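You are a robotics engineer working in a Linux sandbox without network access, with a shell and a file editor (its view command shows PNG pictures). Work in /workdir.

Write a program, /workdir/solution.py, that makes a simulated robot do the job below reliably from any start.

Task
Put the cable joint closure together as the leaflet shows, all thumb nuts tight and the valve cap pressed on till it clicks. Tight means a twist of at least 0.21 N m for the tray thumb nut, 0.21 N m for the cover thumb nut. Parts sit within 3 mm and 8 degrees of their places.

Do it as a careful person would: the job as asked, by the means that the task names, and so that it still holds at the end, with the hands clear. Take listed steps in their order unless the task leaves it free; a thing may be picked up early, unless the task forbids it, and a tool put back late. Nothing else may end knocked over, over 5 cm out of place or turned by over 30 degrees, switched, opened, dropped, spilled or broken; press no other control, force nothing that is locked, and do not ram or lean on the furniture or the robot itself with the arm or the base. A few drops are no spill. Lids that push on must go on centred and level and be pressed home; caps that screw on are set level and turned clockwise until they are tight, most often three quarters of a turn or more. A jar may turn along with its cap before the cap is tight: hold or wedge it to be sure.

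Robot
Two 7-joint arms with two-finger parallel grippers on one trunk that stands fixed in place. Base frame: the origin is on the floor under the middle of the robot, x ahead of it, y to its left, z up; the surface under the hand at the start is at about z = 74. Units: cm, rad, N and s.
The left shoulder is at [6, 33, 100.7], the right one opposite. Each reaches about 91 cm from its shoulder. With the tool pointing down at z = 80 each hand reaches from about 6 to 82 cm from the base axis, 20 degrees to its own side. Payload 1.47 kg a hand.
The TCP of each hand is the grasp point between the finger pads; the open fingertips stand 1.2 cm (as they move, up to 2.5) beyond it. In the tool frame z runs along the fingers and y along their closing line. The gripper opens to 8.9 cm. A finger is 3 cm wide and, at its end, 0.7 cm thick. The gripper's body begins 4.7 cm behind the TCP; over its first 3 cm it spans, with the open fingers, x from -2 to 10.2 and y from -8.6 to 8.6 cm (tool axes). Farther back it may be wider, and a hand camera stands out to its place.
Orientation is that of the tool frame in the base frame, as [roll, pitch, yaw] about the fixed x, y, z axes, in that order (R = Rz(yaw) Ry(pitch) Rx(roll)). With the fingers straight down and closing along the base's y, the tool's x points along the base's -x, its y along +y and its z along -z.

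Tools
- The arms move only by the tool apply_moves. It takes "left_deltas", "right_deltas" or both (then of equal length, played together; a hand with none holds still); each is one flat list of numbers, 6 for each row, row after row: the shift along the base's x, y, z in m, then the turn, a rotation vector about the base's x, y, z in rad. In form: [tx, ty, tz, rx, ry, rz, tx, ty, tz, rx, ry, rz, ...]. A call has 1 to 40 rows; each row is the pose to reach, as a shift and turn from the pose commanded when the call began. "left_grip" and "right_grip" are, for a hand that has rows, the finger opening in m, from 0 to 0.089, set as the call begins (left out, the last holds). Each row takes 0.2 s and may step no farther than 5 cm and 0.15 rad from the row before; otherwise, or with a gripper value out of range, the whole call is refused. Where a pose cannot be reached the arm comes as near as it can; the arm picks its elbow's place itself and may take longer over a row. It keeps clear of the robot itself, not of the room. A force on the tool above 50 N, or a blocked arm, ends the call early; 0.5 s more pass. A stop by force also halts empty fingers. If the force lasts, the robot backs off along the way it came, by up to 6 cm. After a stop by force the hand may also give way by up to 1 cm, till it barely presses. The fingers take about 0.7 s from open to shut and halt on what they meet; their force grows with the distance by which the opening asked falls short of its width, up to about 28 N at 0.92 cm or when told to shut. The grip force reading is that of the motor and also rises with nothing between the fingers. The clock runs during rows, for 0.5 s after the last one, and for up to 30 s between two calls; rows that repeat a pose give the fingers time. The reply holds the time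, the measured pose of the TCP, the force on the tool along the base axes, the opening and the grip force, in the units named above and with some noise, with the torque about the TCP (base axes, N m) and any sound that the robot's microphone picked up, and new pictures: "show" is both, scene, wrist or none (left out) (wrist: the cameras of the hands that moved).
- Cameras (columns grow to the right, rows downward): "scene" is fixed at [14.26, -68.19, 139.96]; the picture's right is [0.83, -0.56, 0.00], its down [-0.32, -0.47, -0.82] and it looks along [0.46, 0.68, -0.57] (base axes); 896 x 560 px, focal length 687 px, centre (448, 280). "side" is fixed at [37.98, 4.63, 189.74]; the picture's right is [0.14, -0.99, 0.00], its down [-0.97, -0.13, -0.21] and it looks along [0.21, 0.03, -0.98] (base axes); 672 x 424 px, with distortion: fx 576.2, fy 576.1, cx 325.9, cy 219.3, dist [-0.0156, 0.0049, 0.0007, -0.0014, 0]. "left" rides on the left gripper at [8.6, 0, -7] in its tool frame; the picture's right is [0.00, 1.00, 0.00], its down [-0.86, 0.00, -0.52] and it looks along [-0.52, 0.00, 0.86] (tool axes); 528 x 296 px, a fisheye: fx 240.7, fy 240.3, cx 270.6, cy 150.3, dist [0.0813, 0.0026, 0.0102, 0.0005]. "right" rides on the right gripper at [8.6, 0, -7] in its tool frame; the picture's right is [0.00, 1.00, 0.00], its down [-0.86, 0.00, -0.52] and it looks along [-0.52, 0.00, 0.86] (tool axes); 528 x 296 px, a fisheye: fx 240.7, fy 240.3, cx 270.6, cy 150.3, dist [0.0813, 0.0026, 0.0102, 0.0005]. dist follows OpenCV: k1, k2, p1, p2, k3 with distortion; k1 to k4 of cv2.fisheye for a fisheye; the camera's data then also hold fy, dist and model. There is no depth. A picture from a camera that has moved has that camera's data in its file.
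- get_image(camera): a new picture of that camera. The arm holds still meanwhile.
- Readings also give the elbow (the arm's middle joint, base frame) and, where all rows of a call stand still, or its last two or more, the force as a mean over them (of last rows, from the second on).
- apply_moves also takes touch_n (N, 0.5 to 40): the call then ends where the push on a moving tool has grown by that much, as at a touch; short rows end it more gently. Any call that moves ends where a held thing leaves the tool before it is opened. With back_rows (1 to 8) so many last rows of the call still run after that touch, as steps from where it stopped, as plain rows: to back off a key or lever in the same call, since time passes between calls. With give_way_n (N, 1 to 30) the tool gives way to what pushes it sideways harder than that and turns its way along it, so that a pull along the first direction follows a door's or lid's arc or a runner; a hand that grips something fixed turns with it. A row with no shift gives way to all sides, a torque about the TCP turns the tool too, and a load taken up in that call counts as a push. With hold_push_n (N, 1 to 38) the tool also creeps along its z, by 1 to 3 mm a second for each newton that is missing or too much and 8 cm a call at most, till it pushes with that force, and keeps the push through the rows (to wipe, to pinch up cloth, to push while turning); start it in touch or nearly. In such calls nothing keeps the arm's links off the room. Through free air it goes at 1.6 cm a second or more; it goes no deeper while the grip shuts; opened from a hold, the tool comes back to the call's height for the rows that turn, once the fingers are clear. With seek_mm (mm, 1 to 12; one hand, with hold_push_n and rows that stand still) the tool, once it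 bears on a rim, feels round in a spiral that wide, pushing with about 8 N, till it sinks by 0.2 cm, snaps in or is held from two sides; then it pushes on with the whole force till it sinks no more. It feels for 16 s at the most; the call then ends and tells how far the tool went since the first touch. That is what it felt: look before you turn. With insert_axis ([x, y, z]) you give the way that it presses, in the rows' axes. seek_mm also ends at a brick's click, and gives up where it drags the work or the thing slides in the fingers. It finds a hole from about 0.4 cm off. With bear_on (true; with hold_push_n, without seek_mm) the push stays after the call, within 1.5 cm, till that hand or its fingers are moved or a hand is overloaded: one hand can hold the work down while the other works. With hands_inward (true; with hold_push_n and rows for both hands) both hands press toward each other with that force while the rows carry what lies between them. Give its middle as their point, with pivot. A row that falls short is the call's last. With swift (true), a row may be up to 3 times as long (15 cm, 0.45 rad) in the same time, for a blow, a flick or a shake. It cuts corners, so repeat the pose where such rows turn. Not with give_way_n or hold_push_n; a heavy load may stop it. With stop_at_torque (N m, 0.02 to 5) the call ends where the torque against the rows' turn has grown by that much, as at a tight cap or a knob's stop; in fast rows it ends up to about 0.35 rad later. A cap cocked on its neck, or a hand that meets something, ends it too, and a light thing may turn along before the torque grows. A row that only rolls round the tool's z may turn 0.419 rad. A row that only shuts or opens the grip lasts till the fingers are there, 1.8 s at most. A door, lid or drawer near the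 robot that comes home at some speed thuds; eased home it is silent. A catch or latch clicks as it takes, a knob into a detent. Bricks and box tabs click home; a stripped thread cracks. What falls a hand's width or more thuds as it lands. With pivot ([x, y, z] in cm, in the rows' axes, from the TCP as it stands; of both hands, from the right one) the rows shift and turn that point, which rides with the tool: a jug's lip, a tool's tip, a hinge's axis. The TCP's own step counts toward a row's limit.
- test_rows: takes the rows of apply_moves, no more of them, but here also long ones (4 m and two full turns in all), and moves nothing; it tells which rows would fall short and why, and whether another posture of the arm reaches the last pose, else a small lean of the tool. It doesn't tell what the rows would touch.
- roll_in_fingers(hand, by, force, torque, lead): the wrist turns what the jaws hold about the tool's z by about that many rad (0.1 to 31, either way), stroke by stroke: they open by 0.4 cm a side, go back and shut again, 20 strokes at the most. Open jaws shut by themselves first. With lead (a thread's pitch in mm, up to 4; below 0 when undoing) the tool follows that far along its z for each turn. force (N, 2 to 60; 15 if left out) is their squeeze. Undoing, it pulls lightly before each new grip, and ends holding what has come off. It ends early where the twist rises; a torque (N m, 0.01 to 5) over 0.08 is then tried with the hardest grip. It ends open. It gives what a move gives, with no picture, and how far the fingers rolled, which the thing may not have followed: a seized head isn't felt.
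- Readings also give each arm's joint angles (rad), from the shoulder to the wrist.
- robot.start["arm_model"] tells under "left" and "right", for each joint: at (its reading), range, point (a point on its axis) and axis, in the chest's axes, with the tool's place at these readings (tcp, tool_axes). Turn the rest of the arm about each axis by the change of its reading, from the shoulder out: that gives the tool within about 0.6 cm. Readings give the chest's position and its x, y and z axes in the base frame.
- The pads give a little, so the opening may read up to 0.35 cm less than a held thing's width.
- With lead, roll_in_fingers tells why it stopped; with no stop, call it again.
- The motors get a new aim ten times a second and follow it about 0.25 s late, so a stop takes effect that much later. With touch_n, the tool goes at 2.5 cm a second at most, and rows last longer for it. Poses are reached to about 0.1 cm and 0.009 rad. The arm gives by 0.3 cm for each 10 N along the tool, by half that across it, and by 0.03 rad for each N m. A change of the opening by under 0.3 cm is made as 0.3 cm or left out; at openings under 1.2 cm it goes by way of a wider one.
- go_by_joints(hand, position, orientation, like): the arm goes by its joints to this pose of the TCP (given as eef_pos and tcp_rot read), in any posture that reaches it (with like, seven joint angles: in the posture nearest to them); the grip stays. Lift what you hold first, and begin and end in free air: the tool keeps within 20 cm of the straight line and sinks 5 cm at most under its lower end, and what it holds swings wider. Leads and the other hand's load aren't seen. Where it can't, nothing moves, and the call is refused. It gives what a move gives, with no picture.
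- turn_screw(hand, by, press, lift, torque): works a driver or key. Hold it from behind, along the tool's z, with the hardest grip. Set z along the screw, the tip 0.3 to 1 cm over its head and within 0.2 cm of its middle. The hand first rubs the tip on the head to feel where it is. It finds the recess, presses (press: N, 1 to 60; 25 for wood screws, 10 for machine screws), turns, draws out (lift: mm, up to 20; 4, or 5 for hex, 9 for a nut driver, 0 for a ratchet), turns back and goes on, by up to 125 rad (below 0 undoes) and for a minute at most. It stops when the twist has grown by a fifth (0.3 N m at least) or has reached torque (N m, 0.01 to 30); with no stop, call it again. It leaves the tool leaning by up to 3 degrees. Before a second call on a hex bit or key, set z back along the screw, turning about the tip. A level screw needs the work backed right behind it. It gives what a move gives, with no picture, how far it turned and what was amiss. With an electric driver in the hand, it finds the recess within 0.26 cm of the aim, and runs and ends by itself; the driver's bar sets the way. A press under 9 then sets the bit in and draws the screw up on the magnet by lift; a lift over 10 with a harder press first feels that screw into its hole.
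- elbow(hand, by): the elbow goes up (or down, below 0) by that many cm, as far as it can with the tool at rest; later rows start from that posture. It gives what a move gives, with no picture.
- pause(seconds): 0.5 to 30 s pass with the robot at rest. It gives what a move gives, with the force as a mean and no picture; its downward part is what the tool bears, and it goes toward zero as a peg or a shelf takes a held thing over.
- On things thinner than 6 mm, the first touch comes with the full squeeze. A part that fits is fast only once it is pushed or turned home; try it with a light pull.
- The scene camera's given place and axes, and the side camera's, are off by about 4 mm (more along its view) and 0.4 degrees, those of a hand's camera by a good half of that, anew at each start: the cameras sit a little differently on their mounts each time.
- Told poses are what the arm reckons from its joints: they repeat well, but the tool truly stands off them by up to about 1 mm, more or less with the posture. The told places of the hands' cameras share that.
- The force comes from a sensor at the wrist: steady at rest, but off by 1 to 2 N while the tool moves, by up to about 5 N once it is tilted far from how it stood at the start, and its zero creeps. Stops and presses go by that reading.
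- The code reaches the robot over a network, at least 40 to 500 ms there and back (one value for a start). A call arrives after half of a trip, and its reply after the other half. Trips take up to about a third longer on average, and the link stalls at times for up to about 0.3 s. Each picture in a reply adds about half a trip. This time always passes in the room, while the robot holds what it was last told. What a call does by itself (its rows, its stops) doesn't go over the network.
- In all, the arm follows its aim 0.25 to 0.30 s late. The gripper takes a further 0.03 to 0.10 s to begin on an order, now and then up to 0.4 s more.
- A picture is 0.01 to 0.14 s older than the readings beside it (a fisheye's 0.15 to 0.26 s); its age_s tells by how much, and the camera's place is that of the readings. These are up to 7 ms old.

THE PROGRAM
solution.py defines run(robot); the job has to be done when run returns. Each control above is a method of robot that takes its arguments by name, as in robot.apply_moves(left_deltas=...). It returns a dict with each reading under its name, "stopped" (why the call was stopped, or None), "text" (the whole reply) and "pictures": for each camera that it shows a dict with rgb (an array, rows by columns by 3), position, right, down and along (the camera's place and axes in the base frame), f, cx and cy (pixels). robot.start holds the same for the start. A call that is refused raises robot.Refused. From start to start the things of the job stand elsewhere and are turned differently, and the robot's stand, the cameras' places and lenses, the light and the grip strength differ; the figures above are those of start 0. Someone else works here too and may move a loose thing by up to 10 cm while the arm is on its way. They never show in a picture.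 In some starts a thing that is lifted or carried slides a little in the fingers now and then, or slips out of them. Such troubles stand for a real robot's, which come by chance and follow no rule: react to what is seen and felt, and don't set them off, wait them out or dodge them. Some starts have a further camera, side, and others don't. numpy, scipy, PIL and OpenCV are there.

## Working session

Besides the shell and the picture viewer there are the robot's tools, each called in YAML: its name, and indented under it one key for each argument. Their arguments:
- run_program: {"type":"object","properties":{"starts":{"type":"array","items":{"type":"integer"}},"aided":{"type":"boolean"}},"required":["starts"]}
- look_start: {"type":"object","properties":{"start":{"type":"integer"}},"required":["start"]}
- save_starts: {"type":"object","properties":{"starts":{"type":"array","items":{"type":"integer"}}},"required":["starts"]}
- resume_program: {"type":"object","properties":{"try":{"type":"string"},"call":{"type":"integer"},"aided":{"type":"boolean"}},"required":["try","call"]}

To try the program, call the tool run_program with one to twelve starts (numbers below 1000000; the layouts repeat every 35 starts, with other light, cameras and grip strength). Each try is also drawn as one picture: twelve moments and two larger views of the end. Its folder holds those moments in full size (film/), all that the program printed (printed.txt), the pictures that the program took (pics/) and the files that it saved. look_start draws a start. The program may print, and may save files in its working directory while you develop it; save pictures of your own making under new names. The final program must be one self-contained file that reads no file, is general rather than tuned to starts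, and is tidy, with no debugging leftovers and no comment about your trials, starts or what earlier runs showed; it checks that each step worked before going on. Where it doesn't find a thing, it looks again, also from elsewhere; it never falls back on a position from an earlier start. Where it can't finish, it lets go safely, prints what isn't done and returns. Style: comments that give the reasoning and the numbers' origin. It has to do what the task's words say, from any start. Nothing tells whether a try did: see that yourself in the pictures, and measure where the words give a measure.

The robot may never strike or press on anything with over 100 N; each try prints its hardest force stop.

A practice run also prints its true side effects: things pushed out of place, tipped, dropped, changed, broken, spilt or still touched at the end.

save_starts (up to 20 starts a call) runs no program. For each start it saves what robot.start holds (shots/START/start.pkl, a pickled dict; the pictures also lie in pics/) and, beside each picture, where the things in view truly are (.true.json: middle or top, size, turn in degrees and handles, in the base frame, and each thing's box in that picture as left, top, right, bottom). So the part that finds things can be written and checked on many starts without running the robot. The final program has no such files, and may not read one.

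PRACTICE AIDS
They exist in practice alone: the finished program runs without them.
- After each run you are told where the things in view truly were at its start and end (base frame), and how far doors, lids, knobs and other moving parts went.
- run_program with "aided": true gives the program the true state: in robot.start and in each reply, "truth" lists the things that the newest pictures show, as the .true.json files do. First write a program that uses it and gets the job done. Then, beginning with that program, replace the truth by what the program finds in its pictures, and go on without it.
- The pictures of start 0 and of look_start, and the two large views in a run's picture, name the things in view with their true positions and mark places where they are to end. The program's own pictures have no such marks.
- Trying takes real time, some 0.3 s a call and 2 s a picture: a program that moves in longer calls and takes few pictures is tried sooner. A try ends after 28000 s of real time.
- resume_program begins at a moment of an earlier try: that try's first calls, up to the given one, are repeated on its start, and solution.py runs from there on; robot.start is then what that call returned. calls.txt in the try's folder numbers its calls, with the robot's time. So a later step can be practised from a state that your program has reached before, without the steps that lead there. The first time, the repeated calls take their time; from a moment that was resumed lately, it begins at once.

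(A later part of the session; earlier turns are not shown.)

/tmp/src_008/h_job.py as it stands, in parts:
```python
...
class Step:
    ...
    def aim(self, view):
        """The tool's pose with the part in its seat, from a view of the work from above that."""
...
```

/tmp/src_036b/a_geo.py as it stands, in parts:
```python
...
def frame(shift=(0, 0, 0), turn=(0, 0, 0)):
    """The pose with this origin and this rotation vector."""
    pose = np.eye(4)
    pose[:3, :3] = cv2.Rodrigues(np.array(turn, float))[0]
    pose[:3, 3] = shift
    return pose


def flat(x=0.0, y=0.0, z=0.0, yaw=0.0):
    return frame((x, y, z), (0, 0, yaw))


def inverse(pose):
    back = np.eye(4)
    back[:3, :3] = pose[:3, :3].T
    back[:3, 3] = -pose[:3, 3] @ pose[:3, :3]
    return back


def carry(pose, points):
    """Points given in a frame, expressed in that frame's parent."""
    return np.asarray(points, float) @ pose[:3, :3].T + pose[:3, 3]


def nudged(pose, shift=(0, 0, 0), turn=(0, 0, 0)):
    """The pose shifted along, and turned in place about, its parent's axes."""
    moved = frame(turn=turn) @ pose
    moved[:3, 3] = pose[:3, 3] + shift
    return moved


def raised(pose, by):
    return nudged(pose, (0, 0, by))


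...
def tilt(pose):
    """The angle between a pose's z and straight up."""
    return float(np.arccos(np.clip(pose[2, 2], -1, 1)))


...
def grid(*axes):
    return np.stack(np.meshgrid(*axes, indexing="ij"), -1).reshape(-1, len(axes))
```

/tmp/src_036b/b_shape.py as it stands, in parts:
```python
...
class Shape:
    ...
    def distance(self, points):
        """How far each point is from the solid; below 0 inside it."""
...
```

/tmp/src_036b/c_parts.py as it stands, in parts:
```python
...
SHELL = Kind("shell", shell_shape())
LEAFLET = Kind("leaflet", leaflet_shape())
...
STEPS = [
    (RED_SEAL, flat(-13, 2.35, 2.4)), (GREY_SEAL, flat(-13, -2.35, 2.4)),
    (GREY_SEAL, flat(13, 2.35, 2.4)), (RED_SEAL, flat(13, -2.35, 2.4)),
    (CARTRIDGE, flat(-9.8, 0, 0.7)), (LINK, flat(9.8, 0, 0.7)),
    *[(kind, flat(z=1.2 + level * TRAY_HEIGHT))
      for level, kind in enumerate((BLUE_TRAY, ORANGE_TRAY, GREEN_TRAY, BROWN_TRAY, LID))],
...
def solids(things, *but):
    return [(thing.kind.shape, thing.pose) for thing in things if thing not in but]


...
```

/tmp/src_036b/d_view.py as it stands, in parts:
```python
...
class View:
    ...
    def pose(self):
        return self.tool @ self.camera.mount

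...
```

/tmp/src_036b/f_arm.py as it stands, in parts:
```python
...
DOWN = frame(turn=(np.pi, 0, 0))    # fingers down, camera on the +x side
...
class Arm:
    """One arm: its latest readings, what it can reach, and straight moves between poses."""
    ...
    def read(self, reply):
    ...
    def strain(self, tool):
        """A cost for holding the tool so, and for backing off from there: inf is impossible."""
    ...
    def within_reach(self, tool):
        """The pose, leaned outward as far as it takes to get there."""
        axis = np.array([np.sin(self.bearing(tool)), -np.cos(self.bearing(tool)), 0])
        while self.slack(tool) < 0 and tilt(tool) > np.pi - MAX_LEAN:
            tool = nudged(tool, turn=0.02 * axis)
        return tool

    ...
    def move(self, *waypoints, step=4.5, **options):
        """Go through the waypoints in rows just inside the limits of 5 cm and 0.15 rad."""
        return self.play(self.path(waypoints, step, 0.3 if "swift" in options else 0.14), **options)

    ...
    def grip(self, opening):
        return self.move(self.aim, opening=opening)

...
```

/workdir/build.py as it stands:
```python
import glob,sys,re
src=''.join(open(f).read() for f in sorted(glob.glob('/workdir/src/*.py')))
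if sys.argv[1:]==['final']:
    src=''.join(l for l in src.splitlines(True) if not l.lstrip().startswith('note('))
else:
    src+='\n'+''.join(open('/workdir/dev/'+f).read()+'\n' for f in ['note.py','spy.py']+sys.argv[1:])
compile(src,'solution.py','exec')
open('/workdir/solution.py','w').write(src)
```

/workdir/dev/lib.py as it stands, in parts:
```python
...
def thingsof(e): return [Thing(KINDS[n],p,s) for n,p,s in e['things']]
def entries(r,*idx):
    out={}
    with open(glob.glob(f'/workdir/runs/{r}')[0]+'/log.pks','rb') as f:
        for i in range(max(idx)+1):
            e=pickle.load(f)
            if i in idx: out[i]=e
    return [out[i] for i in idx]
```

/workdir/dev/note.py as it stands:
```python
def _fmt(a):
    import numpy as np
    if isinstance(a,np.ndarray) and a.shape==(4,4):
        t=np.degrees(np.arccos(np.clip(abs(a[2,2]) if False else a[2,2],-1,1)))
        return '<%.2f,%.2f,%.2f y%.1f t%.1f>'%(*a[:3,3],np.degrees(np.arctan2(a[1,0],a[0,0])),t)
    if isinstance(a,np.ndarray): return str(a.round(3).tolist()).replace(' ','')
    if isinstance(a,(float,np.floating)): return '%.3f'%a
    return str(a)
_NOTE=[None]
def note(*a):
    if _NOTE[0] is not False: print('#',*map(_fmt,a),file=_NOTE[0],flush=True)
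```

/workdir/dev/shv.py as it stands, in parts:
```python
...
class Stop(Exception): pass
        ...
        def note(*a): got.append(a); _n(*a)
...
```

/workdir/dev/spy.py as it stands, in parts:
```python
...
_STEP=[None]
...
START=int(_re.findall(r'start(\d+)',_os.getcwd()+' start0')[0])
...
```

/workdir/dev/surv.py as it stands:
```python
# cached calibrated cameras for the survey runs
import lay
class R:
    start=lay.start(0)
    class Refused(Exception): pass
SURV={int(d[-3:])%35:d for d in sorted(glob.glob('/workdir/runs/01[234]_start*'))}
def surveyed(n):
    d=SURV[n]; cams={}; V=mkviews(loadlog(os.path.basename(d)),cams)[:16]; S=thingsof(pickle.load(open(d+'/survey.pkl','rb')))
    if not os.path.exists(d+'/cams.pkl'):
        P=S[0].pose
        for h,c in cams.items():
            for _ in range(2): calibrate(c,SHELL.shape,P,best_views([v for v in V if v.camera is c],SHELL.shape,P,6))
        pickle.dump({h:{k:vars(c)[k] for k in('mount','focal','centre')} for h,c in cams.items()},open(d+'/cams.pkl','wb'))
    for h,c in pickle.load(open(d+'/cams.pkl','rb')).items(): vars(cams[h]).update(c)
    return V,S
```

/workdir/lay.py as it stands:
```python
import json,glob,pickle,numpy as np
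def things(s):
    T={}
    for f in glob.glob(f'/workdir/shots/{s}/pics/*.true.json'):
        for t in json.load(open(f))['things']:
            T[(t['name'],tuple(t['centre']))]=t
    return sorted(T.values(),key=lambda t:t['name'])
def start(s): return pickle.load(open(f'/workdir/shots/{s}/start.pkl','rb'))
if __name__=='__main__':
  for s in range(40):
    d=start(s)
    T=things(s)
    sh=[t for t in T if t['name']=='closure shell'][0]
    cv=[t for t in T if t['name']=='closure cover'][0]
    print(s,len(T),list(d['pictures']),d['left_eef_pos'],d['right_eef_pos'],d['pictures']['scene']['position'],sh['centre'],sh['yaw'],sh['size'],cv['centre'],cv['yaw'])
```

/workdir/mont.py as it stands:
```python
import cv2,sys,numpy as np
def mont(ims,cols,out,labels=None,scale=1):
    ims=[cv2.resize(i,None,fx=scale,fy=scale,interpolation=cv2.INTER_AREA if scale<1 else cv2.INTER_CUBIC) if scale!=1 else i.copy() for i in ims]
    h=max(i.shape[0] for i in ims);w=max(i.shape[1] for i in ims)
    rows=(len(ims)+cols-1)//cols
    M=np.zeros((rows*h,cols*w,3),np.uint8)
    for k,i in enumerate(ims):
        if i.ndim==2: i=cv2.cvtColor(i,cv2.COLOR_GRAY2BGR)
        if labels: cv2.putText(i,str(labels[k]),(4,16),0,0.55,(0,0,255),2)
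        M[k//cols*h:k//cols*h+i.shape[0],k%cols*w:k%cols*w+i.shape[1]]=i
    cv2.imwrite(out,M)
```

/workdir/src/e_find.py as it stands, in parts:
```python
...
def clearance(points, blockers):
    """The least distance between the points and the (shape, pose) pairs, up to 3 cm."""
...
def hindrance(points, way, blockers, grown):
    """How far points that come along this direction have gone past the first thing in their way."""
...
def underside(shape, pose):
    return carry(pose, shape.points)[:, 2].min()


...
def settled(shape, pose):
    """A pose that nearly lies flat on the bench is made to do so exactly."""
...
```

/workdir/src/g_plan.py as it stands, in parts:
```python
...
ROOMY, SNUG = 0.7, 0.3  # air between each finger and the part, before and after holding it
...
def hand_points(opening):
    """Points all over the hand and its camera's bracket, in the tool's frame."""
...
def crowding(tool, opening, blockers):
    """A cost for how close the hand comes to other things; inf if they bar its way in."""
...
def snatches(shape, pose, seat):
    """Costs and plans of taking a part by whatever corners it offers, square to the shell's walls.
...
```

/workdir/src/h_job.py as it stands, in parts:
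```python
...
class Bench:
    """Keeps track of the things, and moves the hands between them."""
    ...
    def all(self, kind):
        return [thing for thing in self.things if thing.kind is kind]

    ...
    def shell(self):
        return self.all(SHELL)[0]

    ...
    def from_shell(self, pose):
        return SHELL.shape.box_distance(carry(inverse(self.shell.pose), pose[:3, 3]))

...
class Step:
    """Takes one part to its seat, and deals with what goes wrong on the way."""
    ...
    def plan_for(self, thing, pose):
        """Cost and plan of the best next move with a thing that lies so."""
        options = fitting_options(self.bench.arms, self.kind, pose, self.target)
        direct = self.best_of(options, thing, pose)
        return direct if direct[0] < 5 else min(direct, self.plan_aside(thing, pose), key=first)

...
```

```bash
cd /workdir && cat > dev/inshell.py <<'E'
exec(open('/workdir/dev/lib.py').read())
exec(open('/workdir/dev/surv.py').read())
e=entries('036_start392',234)[0]
rng=np.random.default_rng(int(sys.argv[1]))
for trial in range(int(sys.argv[2])):
    b=Bench(R); b.things=thingsof(e); b.clutter=e['clutter'].astype(float)
    n=rng.choice([1,3,3,4,5,11]); 
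    for i,t in enumerate(b.things):
        if t.kind not in(SHELL,LEAFLET) and b.from_shell(t.pose)<1: t.pose=flat(200+10*i,0,74); t.seat=None
    for (k,seat) in STEPS[:min(n,6)]:
        t=[t for t in b.all(k) if t.seat is None][0]; t.seat=seat; t.pose=b.shell.pose@seat
    st=Step(b,*STEPS[n]); t=st.thing=[t for t in b.all(st.kind) if t.seat is None][0]; sh=t.kind.shape; B=solids(b.things,t)
    while True:
        way=[(0,0,0),(np.pi,0,0),(np.pi/2,0,0),(0,np.pi/2,0),(0,np.pi/2,0),(0,np.pi/2,0)][rng.integers(6 if n!=11 else 3)]
        P=b.shell.pose@flat(rng.uniform(-12,12),rng.uniform(-4.5,4.5),2,rng.uniform(0,6.3))@frame(turn=way)@frame(-sh.middle)
        P=settled(sh,raised(P,74.85-underside(sh,P)))
        pts=grid(*map(np.linspace,sh.low,sh.high,(9,9,9))); pts=pts[sh.distance(pts)<0.01]
        if clearance(carry(P,pts),B)>0: break
    t.pose=P; t0=time.time(); c,p=st.plan_for(t,P); Q=inverse(b.shell.pose)@P
    out=[st.kind.name,carry(Q,sh.middle).round(1),Q,c]
    if p:
        tool=P@p.pick; hand=carry(tool,hand_points(p.width+2*p.air))
        out+=['F' if p.fits else 'SNATCH' if p.pick is p.grasp else 'S','w%.1f'%p.width,'lean%d'%(180-np.degrees(tilt(tool))),'room %.2f'%clearance(hand,B),'HIND' if hindrance(hand,tool[:3,2],B,0)>0 else '']
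    note(*out,'%.0fs'%(time.time()-t0))
E
(OMP_NUM_THREADS=1 timeout 500 python3 dev/inshell.py 1 30 > /tmp/i1.txt 2>&1 & OMP_NUM_THREADS=1 timeout 500 python3 dev/inshell.py 2 30 > /tmp/i2.txt 2>&1; wait); sort /tmp/i1.txt /tmp/i2.txt | sed 's/<[-0-9.,]* /</'
```

```text
# blanking seal [-0.9,-2.4,1.9] <y114.9 t90.0> 13.279 S w3.1 lean14 room 0.32  3s
# blanking seal [-1.4,-1.8,1.9] <y171.9 t90.0> inf 6s
# blanking seal [-1.8,0.7,1.9] <y115.8 t90.0> 13.838 S w3.4 lean0 room 0.21  3s
# blanking seal [-4.1,2.6,1.9] <y131.5 t90.0> 19.157 SNATCH w3.9 lean0 room 0.04 HIND 6s
# blanking seal [-5.1,2.2,1.9] <y150.3 t90.0> 21.304 SNATCH w4.2 lean0 room 0.16  6s
# blanking seal [-5.4,-3.1,2.6] <y-9.9 t180.0> inf 7s
# blanking seal [-7.6,2.1,2.6] <y65.1 t180.0> 31.263 SNATCH w3.7 lean0 room 0.15  6s
# blanking seal [-7.6,2.7,2.5] <y-138.1 t90.0> 19.626 SNATCH w3.7 lean0 room 0.10  6s
# blanking seal [0.2,0.1,1.9] <y-178.4 t90.0> 11.933 S w3.1 lean14 room 0.29  2s
# blanking seal [0.4,1.6,2.6] <y178.0 t180.0> 19.733 S w2.0 lean29 room 0.04 HIND 2s
# blanking seal [0.5,-0.2,2.6] <y-164.7 t180.0> 22.361 S w2.0 lean15 room 0.07 HIND 3s
# blanking seal [1.5,1.1,2.4] <y90.2 t90.0> 11.212 S w2.0 lean0 room 0.29  2s
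# blanking seal [2.4,-1.9,2.6] <y-77.5 t180.0> 33.583 SNATCH w3.7 lean0 room 0.14 HIND 7s
# blanking seal [3.0,-2.7,1.9] <y123.9 t90.0> 33.618 SNATCH w4.2 lean0 room -0.06 HIND 6s
# blanking seal [3.0,1.7,1.9] <y148.8 t90.0> 13.028 S w3.1 lean14 room 0.21  3s
# blanking seal [3.2,-1.1,1.9] <y-178.9 t90.0> 19.411 SNATCH w3.8 lean0 room 0.14  6s
# blanking seal [3.7,-2.5,2.6] <y7.9 t180.0> 33.483 SNATCH w3.5 lean0 room 0.06  7s
# blanking seal [5.1,-2.8,1.9] <y164.2 t90.0> 34.460 SNATCH w4.5 lean0 room -0.18 HIND 7s
# blanking seal [5.5,-2.8,1.9] <y107.6 t90.0> 15.353 S w3.4 lean0 room 0.06 HIND 3s
# blanking seal [6.7,3.0,2.6] <y125.9 t180.0> 33.299 SNATCH w3.1 lean0 room 0.16  4s
# blanking seal [6.9,2.1,1.9] <y139.8 t90.0> 13.431 S w3.4 lean0 room 0.04  2s
# blanking seal [7.0,0.9,2.6] <y-49.1 t0.0> 0.874 F w2.0 lean0 room 0.57  0s
# blanking seal [7.1,1.5,2.6] <y-55.0 t180.0> 23.385 S w2.0 lean15 room 0.25  2s
# blanking seal [7.3,2.9,1.9] <y164.0 t90.0> 20.033 SNATCH w4.1 lean0 room -0.05 HIND 4s
# blanking seal [8.1,-2.0,2.6] <y77.7 t180.0> 27.914 SNATCH w3.5 lean0 room 0.41  4s
# cable seal [-0.8,-1.3,2.6] <y68.7 t180.0> 24.199 S w3.1 lean14 room 0.06  3s
# cable seal [-1.8,1.4,1.9] <y127.6 t90.0> 12.424 S w3.4 lean0 room 0.04 HIND 3s
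# cable seal [-2.7,-1.4,1.9] <y157.7 t90.0> 28.365 S w3.4 lean14 room -0.20 HIND 7s
# cable seal [-4.9,2.4,2.6] <y-170.3 t180.0> 22.301 S w2.0 lean0 room 0.26  3s
# cable seal [-5.6,-2.0,2.6] <y-62.4 t0.0> 7.862 S w3.1 lean15 room 0.27  4s
# cable seal [10.1,-0.2,2.4] <y-122.1 t90.0> 18.847 SNATCH w3.4 lean0 room -0.07 HIND 4s
# cable seal [4.6,-3.0,1.9] <y108.2 t90.0> inf 7s
# cable seal [7.4,2.6,2.6] <y-29.6 t0.0> 4.882 S w2.0 lean0 room -0.02 HIND 3s
# cable seal [7.5,1.7,2.6] <y137.0 t0.0> 2.348 F w2.0 lean0 room 0.06  0s
# cable seal [7.7,1.6,2.6] <y-75.9 t0.0> 2.237 F w2.0 lean0 room 0.21  0s
# cartridge [-10.4,3.0,3.2] <y13.1 t180.0> inf 16s
# cartridge [-10.7,-2.6,3.2] <y13.1 t0.0> 26.649 S w2.0 lean60 room -0.22 HIND 18s
# cartridge [-5.7,2.3,1.9] <y101.2 t90.0> 22.242 SNATCH w4.9 lean0 room 0.05  6s
# cartridge [11.1,1.9,3.2] <y13.1 t180.0> 31.646 SNATCH w2.0 lean0 room 0.25  11s
# cartridge [3.4,-1.1,1.9] <y47.7 t90.0> 20.882 SNATCH w4.9 lean0 room -0.01 HIND 6s
# cartridge [3.5,-2.5,3.2] <y13.1 t180.0> 26.221 S w2.0 lean14 room 0.05  12s
# cartridge [3.8,0.6,3.2] <y13.1 t180.0> 21.277 S w2.0 lean0 room 0.19  9s
# cartridge [4.1,-2.7,3.2] <y13.1 t180.0> 24.069 S w2.0 lean14 room 0.14  13s
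# cartridge [7.6,-1.4,3.2] <y13.1 t180.0> 22.319 S w2.0 lean0 room 0.18  10s
# cartridge [7.9,-0.0,1.9] <y-20.0 t90.0> 17.594 SNATCH w4.4 lean0 room 0.03  3s
# cartridge [8.0,-1.0,3.2] <y13.1 t0.0> 0.813 F w2.0 lean0 room 0.59  1s
# cartridge [8.5,0.8,1.9] <y3.9 t90.0> 19.688 SNATCH w4.1 lean0 room 0.07  3s
# earth link [-0.3,1.1,2.9] <y-178.1 t180.0> 17.327 S w1.2 lean29 room 0.21  2s
# earth link [0.9,-0.4,1.6] <y118.4 t90.0> 14.471 S w4.0 lean14 room -0.01 HIND 3s
# earth link [4.1,-0.7,3.8] <y-131.4 t90.0> 14.050 S w4.0 lean29 room 0.10  4s
# earth link [6.4,-2.6,1.6] <y173.6 t90.0> 31.225 SNATCH w5.5 lean0 room 0.03  8s
# earth link [7.3,1.2,1.6] <y139.5 t90.0> 14.927 S w4.0 lean15 room 0.18  3s
# tray thumb nut [-2.2,0.1,1.7] <y13.1 t180.0> 21.369 S w2.7 lean0 room 0.11  7s
# tray thumb nut [-2.6,-2.4,2.2] <y-56.3 t90.0> 14.950 S w1.6 lean15 room 0.08  4s
# tray thumb nut [-4.8,2.8,1.7] <y13.1 t0.0> 2.914 F w2.7 lean0 room 0.36  0s
# tray thumb nut [-8.9,-2.5,2.2] <y22.9 t90.0> 33.915 SNATCH w2.9 lean0 room -0.25 HIND 8s
# tray thumb nut [2.9,-0.1,1.7] <y13.1 t180.0> 21.388 S w2.7 lean0 room 0.14  7s
# tray thumb nut [3.6,1.0,1.7] <y13.1 t0.0> 1.252 F w2.7 lean0 room 0.13  1s
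# tray thumb nut [6.5,1.5,1.7] <y13.1 t0.0> 2.296 F w2.7 lean0 room 0.06  0s
# tray thumb nut [7.3,-2.8,1.7] <y13.1 t0.0> 13.214 F w2.7 lean0 room -0.16 HIND 15s
```

```bash
cd /workdir && sed -i "s/^    note(\*out,'%.0fs'%(time.time()-t0))/    note(*out,'%.0fs'%(time.time()-t0))\n    if not p or clearance(hand,B)<0: pickle.dump((n,[(x.kind.name,x.pose,x.seat) for x in b.things],b.things.index(t)),open('\/tmp\/hard_%s_%d.pkl'%(sys.argv[1],trial),'wb'))/" dev/inshell.py && (OMP_NUM_THREADS=1 timeout 500 python3 dev/inshell.py 1 30 > /tmp/i1.txt 2>&1 & OMP_NUM_THREADS=1 timeout 500 python3 dev/inshell.py 2 30 > /tmp/i2.txt 2>&1; wait); ls /tmp/hard*; cat > dev/hard.py <<'E'
exec(open('/workdir/dev/lib.py').read())
exec(open('/workdir/dev/surv.py').read())
e=entries('036_start392',234)[0]
for f in sorted(glob.glob('/tmp/hard_*')):
    n,T,i=pickle.load(open(f,'rb')); b=Bench(R); b.things=thingsof(dict(things=T)); b.clutter=e['clutter'].astype(float)
    st=Step(b,*STEPS[n]); t=st.thing=b.things[i]; sh=t.kind.shape; B=solids(b.things,t); P=t.pose; Q=inverse(b.shell.pose)@P
    note(t.kind.name,carry(Q,sh.middle).round(1),Q[:3,2].round(2))
    L=[]
    for c,p in snatches(sh,P,st.target):
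        tool=P@p.pick; hp=hand_points(p.width+2.4*SNUG); hand=carry(tool,hp)
        d=np.min([s.distance(carry(inverse(q),hand)) for s,q in B if b.from_shell(q)<1],0)
        L.append((d.min(),inverse(b.shell.pose)@tool,p.width,hp[d.argmin()].round(1),crowding(tool,p.width+2.4*SNUG,B),min(a.strain(tool) for a in b.arms)))
    for l in sorted(L,key=first)[::-1][:2]: note('    ',*l)
    if len(sys.argv)>1: c,p=st.plan_for(t,P); note('   =>',c,p and inverse(b.shell.pose)@P@p.pick)
E
python3 dev/hard.py
```

```text
/tmp/hard_1_12.pkl
/tmp/hard_1_15.pkl
/tmp/hard_1_18.pkl
/tmp/hard_1_2.pkl
/tmp/hard_1_21.pkl
/tmp/hard_1_22.pkl
/tmp/hard_1_23.pkl
/tmp/hard_1_26.pkl
/tmp/hard_1_28.pkl
/tmp/hard_1_6.pkl
/tmp/hard_2_10.pkl
/tmp/hard_2_15.pkl
/tmp/hard_2_27.pkl
/tmp/hard_2_8.pkl
/tmp/hard_2_9.pkl
# cartridge [3.4,-1.1,1.9] [-0.74,0.67,-0.0]
#      0.684 <3.35,-2.57,3.69 y-90.0 t179.9> 4.632 [-1.5,-3.4,2.2] inf 0.761
#      0.681 <3.35,-2.57,3.69 y90.0 t179.9> 4.632 [-1.5,3.4,2.2] inf 0.002
# tray thumb nut [-8.9,-2.5,2.2] [-0.39,0.92,-0.0]
#      -0.191 <-9.05,-3.00,3.70 y90.0 t179.9> 2.858 [-0.3,-3.1,0.6] inf 0.003
#      -0.191 <-9.05,-2.50,3.70 y90.0 t179.9> 2.858 [-0.9,-3.1,0.6] inf 0.003
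# earth link [0.9,-0.4,1.6] [0.97,-0.25,0.0]
#      0.465 <-0.14,0.12,3.27 y-60.0 t179.9> 5.678 [-1.5,-3.9,2.0] inf 0.375
#      0.465 <-0.14,0.12,3.27 y-60.0 t179.9> 5.678 [-1.5,-3.9,2.0] inf 0.375
# blanking seal [-5.4,-3.1,2.6] [-0.0,-0.0,-1.0]
#      0.697 <-5.35,-2.56,4.57 y90.0 t179.9> 2.513 [1.5,-3.0,1.7] inf 0.002
#      0.692 <-5.35,-2.55,4.56 y-90.0 t179.9> 2.512 [-1.5,3.0,1.7] inf 0.716
# cable seal [-2.7,-1.4,1.9] [0.71,-0.7,0.0]
#      0.553 <-2.65,-2.45,3.72 y90.0 t179.9> 4.477 [1.5,-2.9,2.2] inf 0.002
#      0.551 <-2.65,-2.44,3.72 y-90.0 t179.9> 4.476 [-1.5,2.9,1.4] inf 0.719
# cable seal [7.4,2.6,2.6] [0.0,-0.0,1.0]
#      0.497 <6.63,1.28,4.56 y60.0 t179.9> 2.024 [1.5,2.3,1.7] 0.494 0.007
#      0.496 <6.63,1.28,4.56 y-120.0 t179.9> 2.023 [-1.5,-2.3,1.7] 0.496 0.692
# cable seal [4.6,-3.0,1.9] [0.99,0.15,0.0]
#      0.651 <4.65,-2.53,3.79 y90.0 t179.9> 3.785 [-1.5,3.0,2.3] inf 0.002
#      0.651 <4.64,-2.52,3.79 y-90.0 t179.9> 3.784 [-1.5,-3.0,2.3] inf 0.791
# cartridge [-10.7,-2.6,3.2] [0.0,-0.0,1.0]
#      -0.142 <-9.44,-1.84,5.18 y-150.0 t179.9> 1.998 [1.5,-2.7,1.7] inf 0.132
#      -0.144 <-9.45,-1.85,5.18 y30.0 t180.0> 1.999 [-1.5,2.7,-0.4] inf 0.060
# blanking seal [3.0,-2.7,1.9] [0.04,1.0,0.0]
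#      0.571 <3.06,-2.73,3.83 y-90.0 t179.9> 3.246 [1.5,2.7,2.4] inf 0.754
#      0.568 <3.06,-2.73,3.83 y90.0 t179.9> 3.247 [-1.5,3.3,-1.6] inf 0.002
# tray thumb nut [7.3,-2.8,1.7] [0.0,-0.0,1.0]
#      -0.015 <7.26,-3.28,3.66 y90.0 t179.9> 2.681 [0.9,2.6,1.6] 9.784 0.002
#      -0.015 <7.26,-3.28,3.60 y90.0 t179.9> 2.681 [0.9,2.6,1.6] 9.784 0.002
# blanking seal [5.1,-2.8,1.9] [-0.95,-0.31,0.0]
#      0.548 <5.10,-2.27,3.75 y90.0 t179.9> 4.128 [1.5,-5.2,-2.8] inf 0.002
#      0.537 <5.10,-2.26,3.75 y-90.0 t179.9> 4.127 [-1.5,5.2,-2.8] inf 0.813
# cartridge [-10.4,3.0,3.2] [-0.0,-0.0,-1.0]
#      -0.198 <-9.56,2.47,5.18 y-30.0 t180.0> 1.999 [-1.5,-2.1,1.7] inf 0.089
#      -0.199 <-9.55,2.46,5.18 y150.0 t179.9> 1.999 [1.5,2.1,2.5] inf 0.005
# cable seal [10.1,-0.2,2.4] [-0.85,0.53,-0.0]
#      0.162 <9.19,-0.64,3.84 y30.0 t180.0> 3.868 [1.5,-2.3,1.0] 1.076 0.043
#      0.162 <9.19,-0.64,4.34 y30.0 t180.0> 3.868 [1.5,-2.3,1.5] 1.077 0.043
# blanking seal [-1.4,-1.8,1.9] [-0.75,-0.66,0.0]
#      0.521 <-1.49,-2.78,3.72 y-90.0 t179.9> 4.483 [1.5,3.3,2.2] inf 0.721
#      0.518 <-1.49,-2.78,3.72 y90.0 t179.9> 4.484 [-1.5,4.0,-1.7] inf 0.002
# blanking seal [7.3,2.9,1.9] [-0.95,-0.3,-0.0]
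#      -0.059 <7.28,1.42,3.49 y-90.0 t179.9> 4.106 [-0.9,-2.4,2.3] 10.761 inf
#      -0.059 <7.28,1.42,3.75 y-90.0 t179.9> 4.106 [-0.9,-2.4,2.3] 10.762 inf
```

```bash
cd /workdir && cat > /tmp/t8.py <<'E'
exec(open('/workdir/dev/lib.py').read())
exec(open('/workdir/dev/surv.py').read())
n,T,i=pickle.load(open('/tmp/hard_1_2.pkl','rb')); b=Bench(R); b.things=thingsof(dict(things=T))
st=Step(b,*STEPS[n]); t=st.thing=b.things[i]; sh=t.kind.shape; B=solids(b.things,t); P=t.pose
tool=b.shell.pose@flat(-5.35,-2.56,4.57,np.pi/2)@DOWN
hp=hand_points(3.2); pts=carry(tool,hp)
for x in b.things:
    if x is not t:
        h=hindrance(pts,tool[:3,2],solids([x]),-0.2); c=clearance(pts,solids([x]))
        if h or c<3: note(x.kind.name,x.pose,h,c,b.from_shell(x.pose))
E
python3 /tmp/t8.py; sed -n 138,166p src/b_shape.py
```

```text
# shell <54.70,-11.82,73.97 y-84.9 t0.1> 0.000 0.708 0.000
# blanking seal <55.90,1.34,76.36 y-84.9 t0.1> 0.000 2.917 -0.450
# tray thumb nut <50.34,-9.51,86.18 y-24.2 t17.5> 4.543 -0.104 4.811
# cable seal <51.22,0.93,76.36 y-84.9 t0.1> 0.000 2.263 -0.450
        return np.vstack(points), np.vstack(tangents)

    def _entries(self, eye, points, grown):
        """Where each ray from the eye (0) through a point (1) enters each solid; else inf."""
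        rays = points - eye
        rays = np.where(np.abs(rays) < 1e-9, 1e-9, rays)

        def slab(low, high, axis):
            a = (low[:, None] - grown - eye[axis]) / rays[:, axis]
            b = (high[:, None] + grown - eye[axis]) / rays[:, axis]
            return np.minimum(a, b), np.maximum(a, b)

        def shared(*spans):
            near = np.max([span[0] for span in spans], axis=0)
            far = np.min([span[1] for span in spans], axis=0)
            return np.where((near < far) & (far > 0), near, np.inf)

        offset = eye[:2] - self.rods[:, :2]
        square = (rays[:, :2] ** 2).sum(1)
        nearest = -offset @ rays[:, :2].T / square
        outside = (offset ** 2).sum(1) - (self.rods[:, 2] + grown) ** 2
        half = np.sqrt(np.maximum(nearest ** 2 - outside[:, None] / square, 0))
        return np.vstack([
            shared(*(slab(self.boxes[:, 0, k], self.boxes[:, 1, k], k) for k in range(3))),
            shared((nearest - half, nearest + half), slab(self.rods[:, 3], self.rods[:, 4], 2))])

    def entry(self, eye, points, grown=0.0):
        return self._entries(eye, points, grown).min(0)
```

```bash
cd /workdir && rm /tmp/hard_*; sed -i 's/and b.from_shell(t.pose)<1: t.pose/and (b.from_shell(t.pose)<1 or t.pose[2,3]>80): t.pose/' dev/inshell.py && (OMP_NUM_THREADS=1 timeout 560 python3 dev/inshell.py 1 70 > /tmp/i1.txt 2>&1 & OMP_NUM_THREADS=1 timeout 560 python3 dev/inshell.py 2 70 > /tmp/i2.txt 2>&1; wait); cat /tmp/i1.txt /tmp/i2.txt | wc -l; grep -c SNATCH /tmp/i?.txt; sort /tmp/i1.txt /tmp/i2.txt | grep "HIND\|inf" | sed 's/<[-0-9.,]* /</'; cat dev/drop3.py
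```

```text
140
/tmp/i1.txt:17
/tmp/i2.txt:24
# blanking seal [-3.6,-1.0,1.9] <y123.1 t90.0> 13.912 S w3.1 lean15 room -0.14 HIND 3s
# blanking seal [-9.7,-2.8,2.6] <y-60.7 t0.0> 30.908 SNATCH w3.3 lean0 room -0.27 HIND 7s
# blanking seal [0.4,1.6,2.6] <y178.0 t180.0> 19.733 S w2.0 lean29 room 0.04 HIND 2s
# blanking seal [10.2,0.1,1.9] <y154.6 t90.0> 18.023 SNATCH w3.5 lean0 room -0.08 HIND 2s
# blanking seal [3.2,-1.1,1.9] <y-178.9 t90.0> 17.811 SNATCH w4.4 lean0 room -0.10 HIND 3s
# blanking seal [7.3,2.9,1.9] <y164.0 t90.0> 20.033 SNATCH w4.1 lean0 room -0.05 HIND 3s
# blanking seal [9.5,0.4,2.6] <y-114.2 t180.0> 28.574 SNATCH w3.7 lean0 room -0.02 HIND 3s
# cable seal [10.1,-0.2,2.4] <y-122.1 t90.0> 18.409 SNATCH w3.4 lean0 room -0.11 HIND 3s
# cable seal [2.1,-2.9,2.6] <y73.9 t0.0> 5.325 S w3.1 lean0 room 0.06 HIND 3s
# cable seal [7.4,2.6,2.6] <y-29.6 t0.0> 4.882 S w2.0 lean0 room -0.02 HIND 2s
# cable seal [7.7,2.5,2.6] <y88.0 t0.0> 4.320 S w3.1 lean0 room -0.11 HIND 2s
# cable seal [8.0,-1.3,1.9] <y122.6 t90.0> 18.501 SNATCH w4.2 lean0 room -0.07 HIND 3s
# cartridge [-10.4,3.0,3.2] <y13.1 t180.0> inf 11s
# cartridge [-10.7,-2.6,3.2] <y13.1 t0.0> 26.649 S w2.0 lean60 room -0.22 HIND 12s
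# cartridge [-7.5,-2.3,1.9] <y-15.8 t90.0> 27.243 SNATCH w3.0 lean0 room -0.03 HIND 5s
# cartridge [3.4,-1.1,1.9] <y47.7 t90.0> 10.861 S w2.0 lean0 room -0.10 HIND 2s
# earth link [-5.4,-1.4,1.6] <y110.6 t90.0> 23.455 S w2.4 lean0 room -0.21 HIND 6s
# earth link [6.4,-2.6,1.6] <y173.6 t90.0> 20.248 SNATCH w5.5 lean0 room -0.00 HIND 4s
# tray thumb nut [-8.9,-2.5,2.2] <y22.9 t90.0> 33.915 SNATCH w2.9 lean0 room -0.25 HIND 5s
# tray thumb nut [7.3,-2.8,1.7] <y13.1 t0.0> 13.214 F w2.7 lean0 room -0.16 HIND 11s
# practice only: turn trays over, and let the tray nut fall into the shell
_rng=np.random.default_rng(START)
STEPS[:]=STEPS[4:12]
_play=Arm.play; _did=set()
def _pl(self,rows,opening=None,anchored=False,**o):
    st=_STEP[0]
    if self.holding and o.get('swift') and st is not None and st.plan.fits and st.kind is TRAY_NUT and TRAY_NUT not in _did:
        _did.add(TRAY_NUT)
        _play(self,rows,swift=True)
        self.move(self.within_reach(nudged(self.aim,st.bench.shell.pose[:3,:3]@(_rng.uniform(-4,4),_rng.choice([-3.6,3.6]),0),(0.3,0.3,0))))
        note('SETBACK DROP',st.held)
        self.grip(st.plan.width+1.2); self.grip(0)
        raise Slipped
    return _play(self,rows,opening,anchored,**o)
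Arm.play=_pl
def _tight(self):
    self.arm.screw(self.arm.wound+WRIST_RANGE,step=0.3,hold_push_n=4); return True
Step.tighten=_tight
_seated=Step.looks_seated
Step.looks_seated=lambda self,view: _seated(self,view) or bool(self.kind.twist and not self.lost and np.linalg.norm((self.thing.pose-self.target)[:3,3])<0.8)
_per=Step.persevere
def _pe(self):
    if self.kind in (BLUE_TRAY,ORANGE_TRAY,GREEN_TRAY,BROWN_TRAY)[START%2::2] and self.kind not in _did:
        _did.add(self.kind); self.thing.pose=rolled(self.kind.shape,self.thing.pose,2)
    try: _per(self); note('SETBACK RESULT ok',type(self).__name__,self.kind.name)
    except Setback as s: note('SETBACK RESULT FAILED',self.kind.name,s); raise
Step.persevere=_pe
_print=print
def print(*a,**k):
    if 'file' in k: _print(*a,**k)
```

```bash
cd /workdir && cat > dev/drop4.py <<'E'
# practice only: let each small part fall over the shell once
_rng=np.random.default_rng(START)
STEPS[:]=STEPS[:6]
_play=Arm.play; _did=set()
def _pl(self,rows,opening=None,anchored=False,**o):
    st=_STEP[0]
    if self.holding and o.get('swift') and st is not None and st.plan.fits and id(st.seat) not in _did:
        _did.add(id(st.seat))
        _play(self,rows,swift=True)
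        at=carry(st.bench.shell.pose,(np.sign(st.seat[0,3])*_rng.uniform(0,12),_rng.uniform(-4.5,4.5),0))
        self.move(self.within_reach(nudged(self.aim,(at-self.aim[:3,3])*(1,1,0),(_rng.uniform(-.2,.2),_rng.uniform(-.2,.2),_rng.uniform(0,0.9)*-np.sign(self.wound)))),swift=True,step=6)
        note('SETBACK DROP',st.kind.name)
        self.grip(st.plan.width+1.2); self.grip(0)
        raise Slipped
    return _play(self,rows,opening,anchored,**o)
Arm.play=_pl
_per=Step.persevere
def _pe(self):
    try: _per(self); note('SETBACK RESULT ok',type(self).__name__,self.kind.name)
    except Setback as s: note('SETBACK RESULT FAILED',self.kind.name,s); raise
Step.persevere=_pe
_print=print
def print(*a,**k):
    if 'file' in k: _print(*a,**k)
E
python3 build.py && (OMP_NUM_THREADS=1 M=0 timeout 560 python3 mock.py 009_start111 | grep -v '^#' | tail -5) && cp -r src /tmp/src_038 && python3 build.py drop4.py
```

```text
off: [] unused []
```

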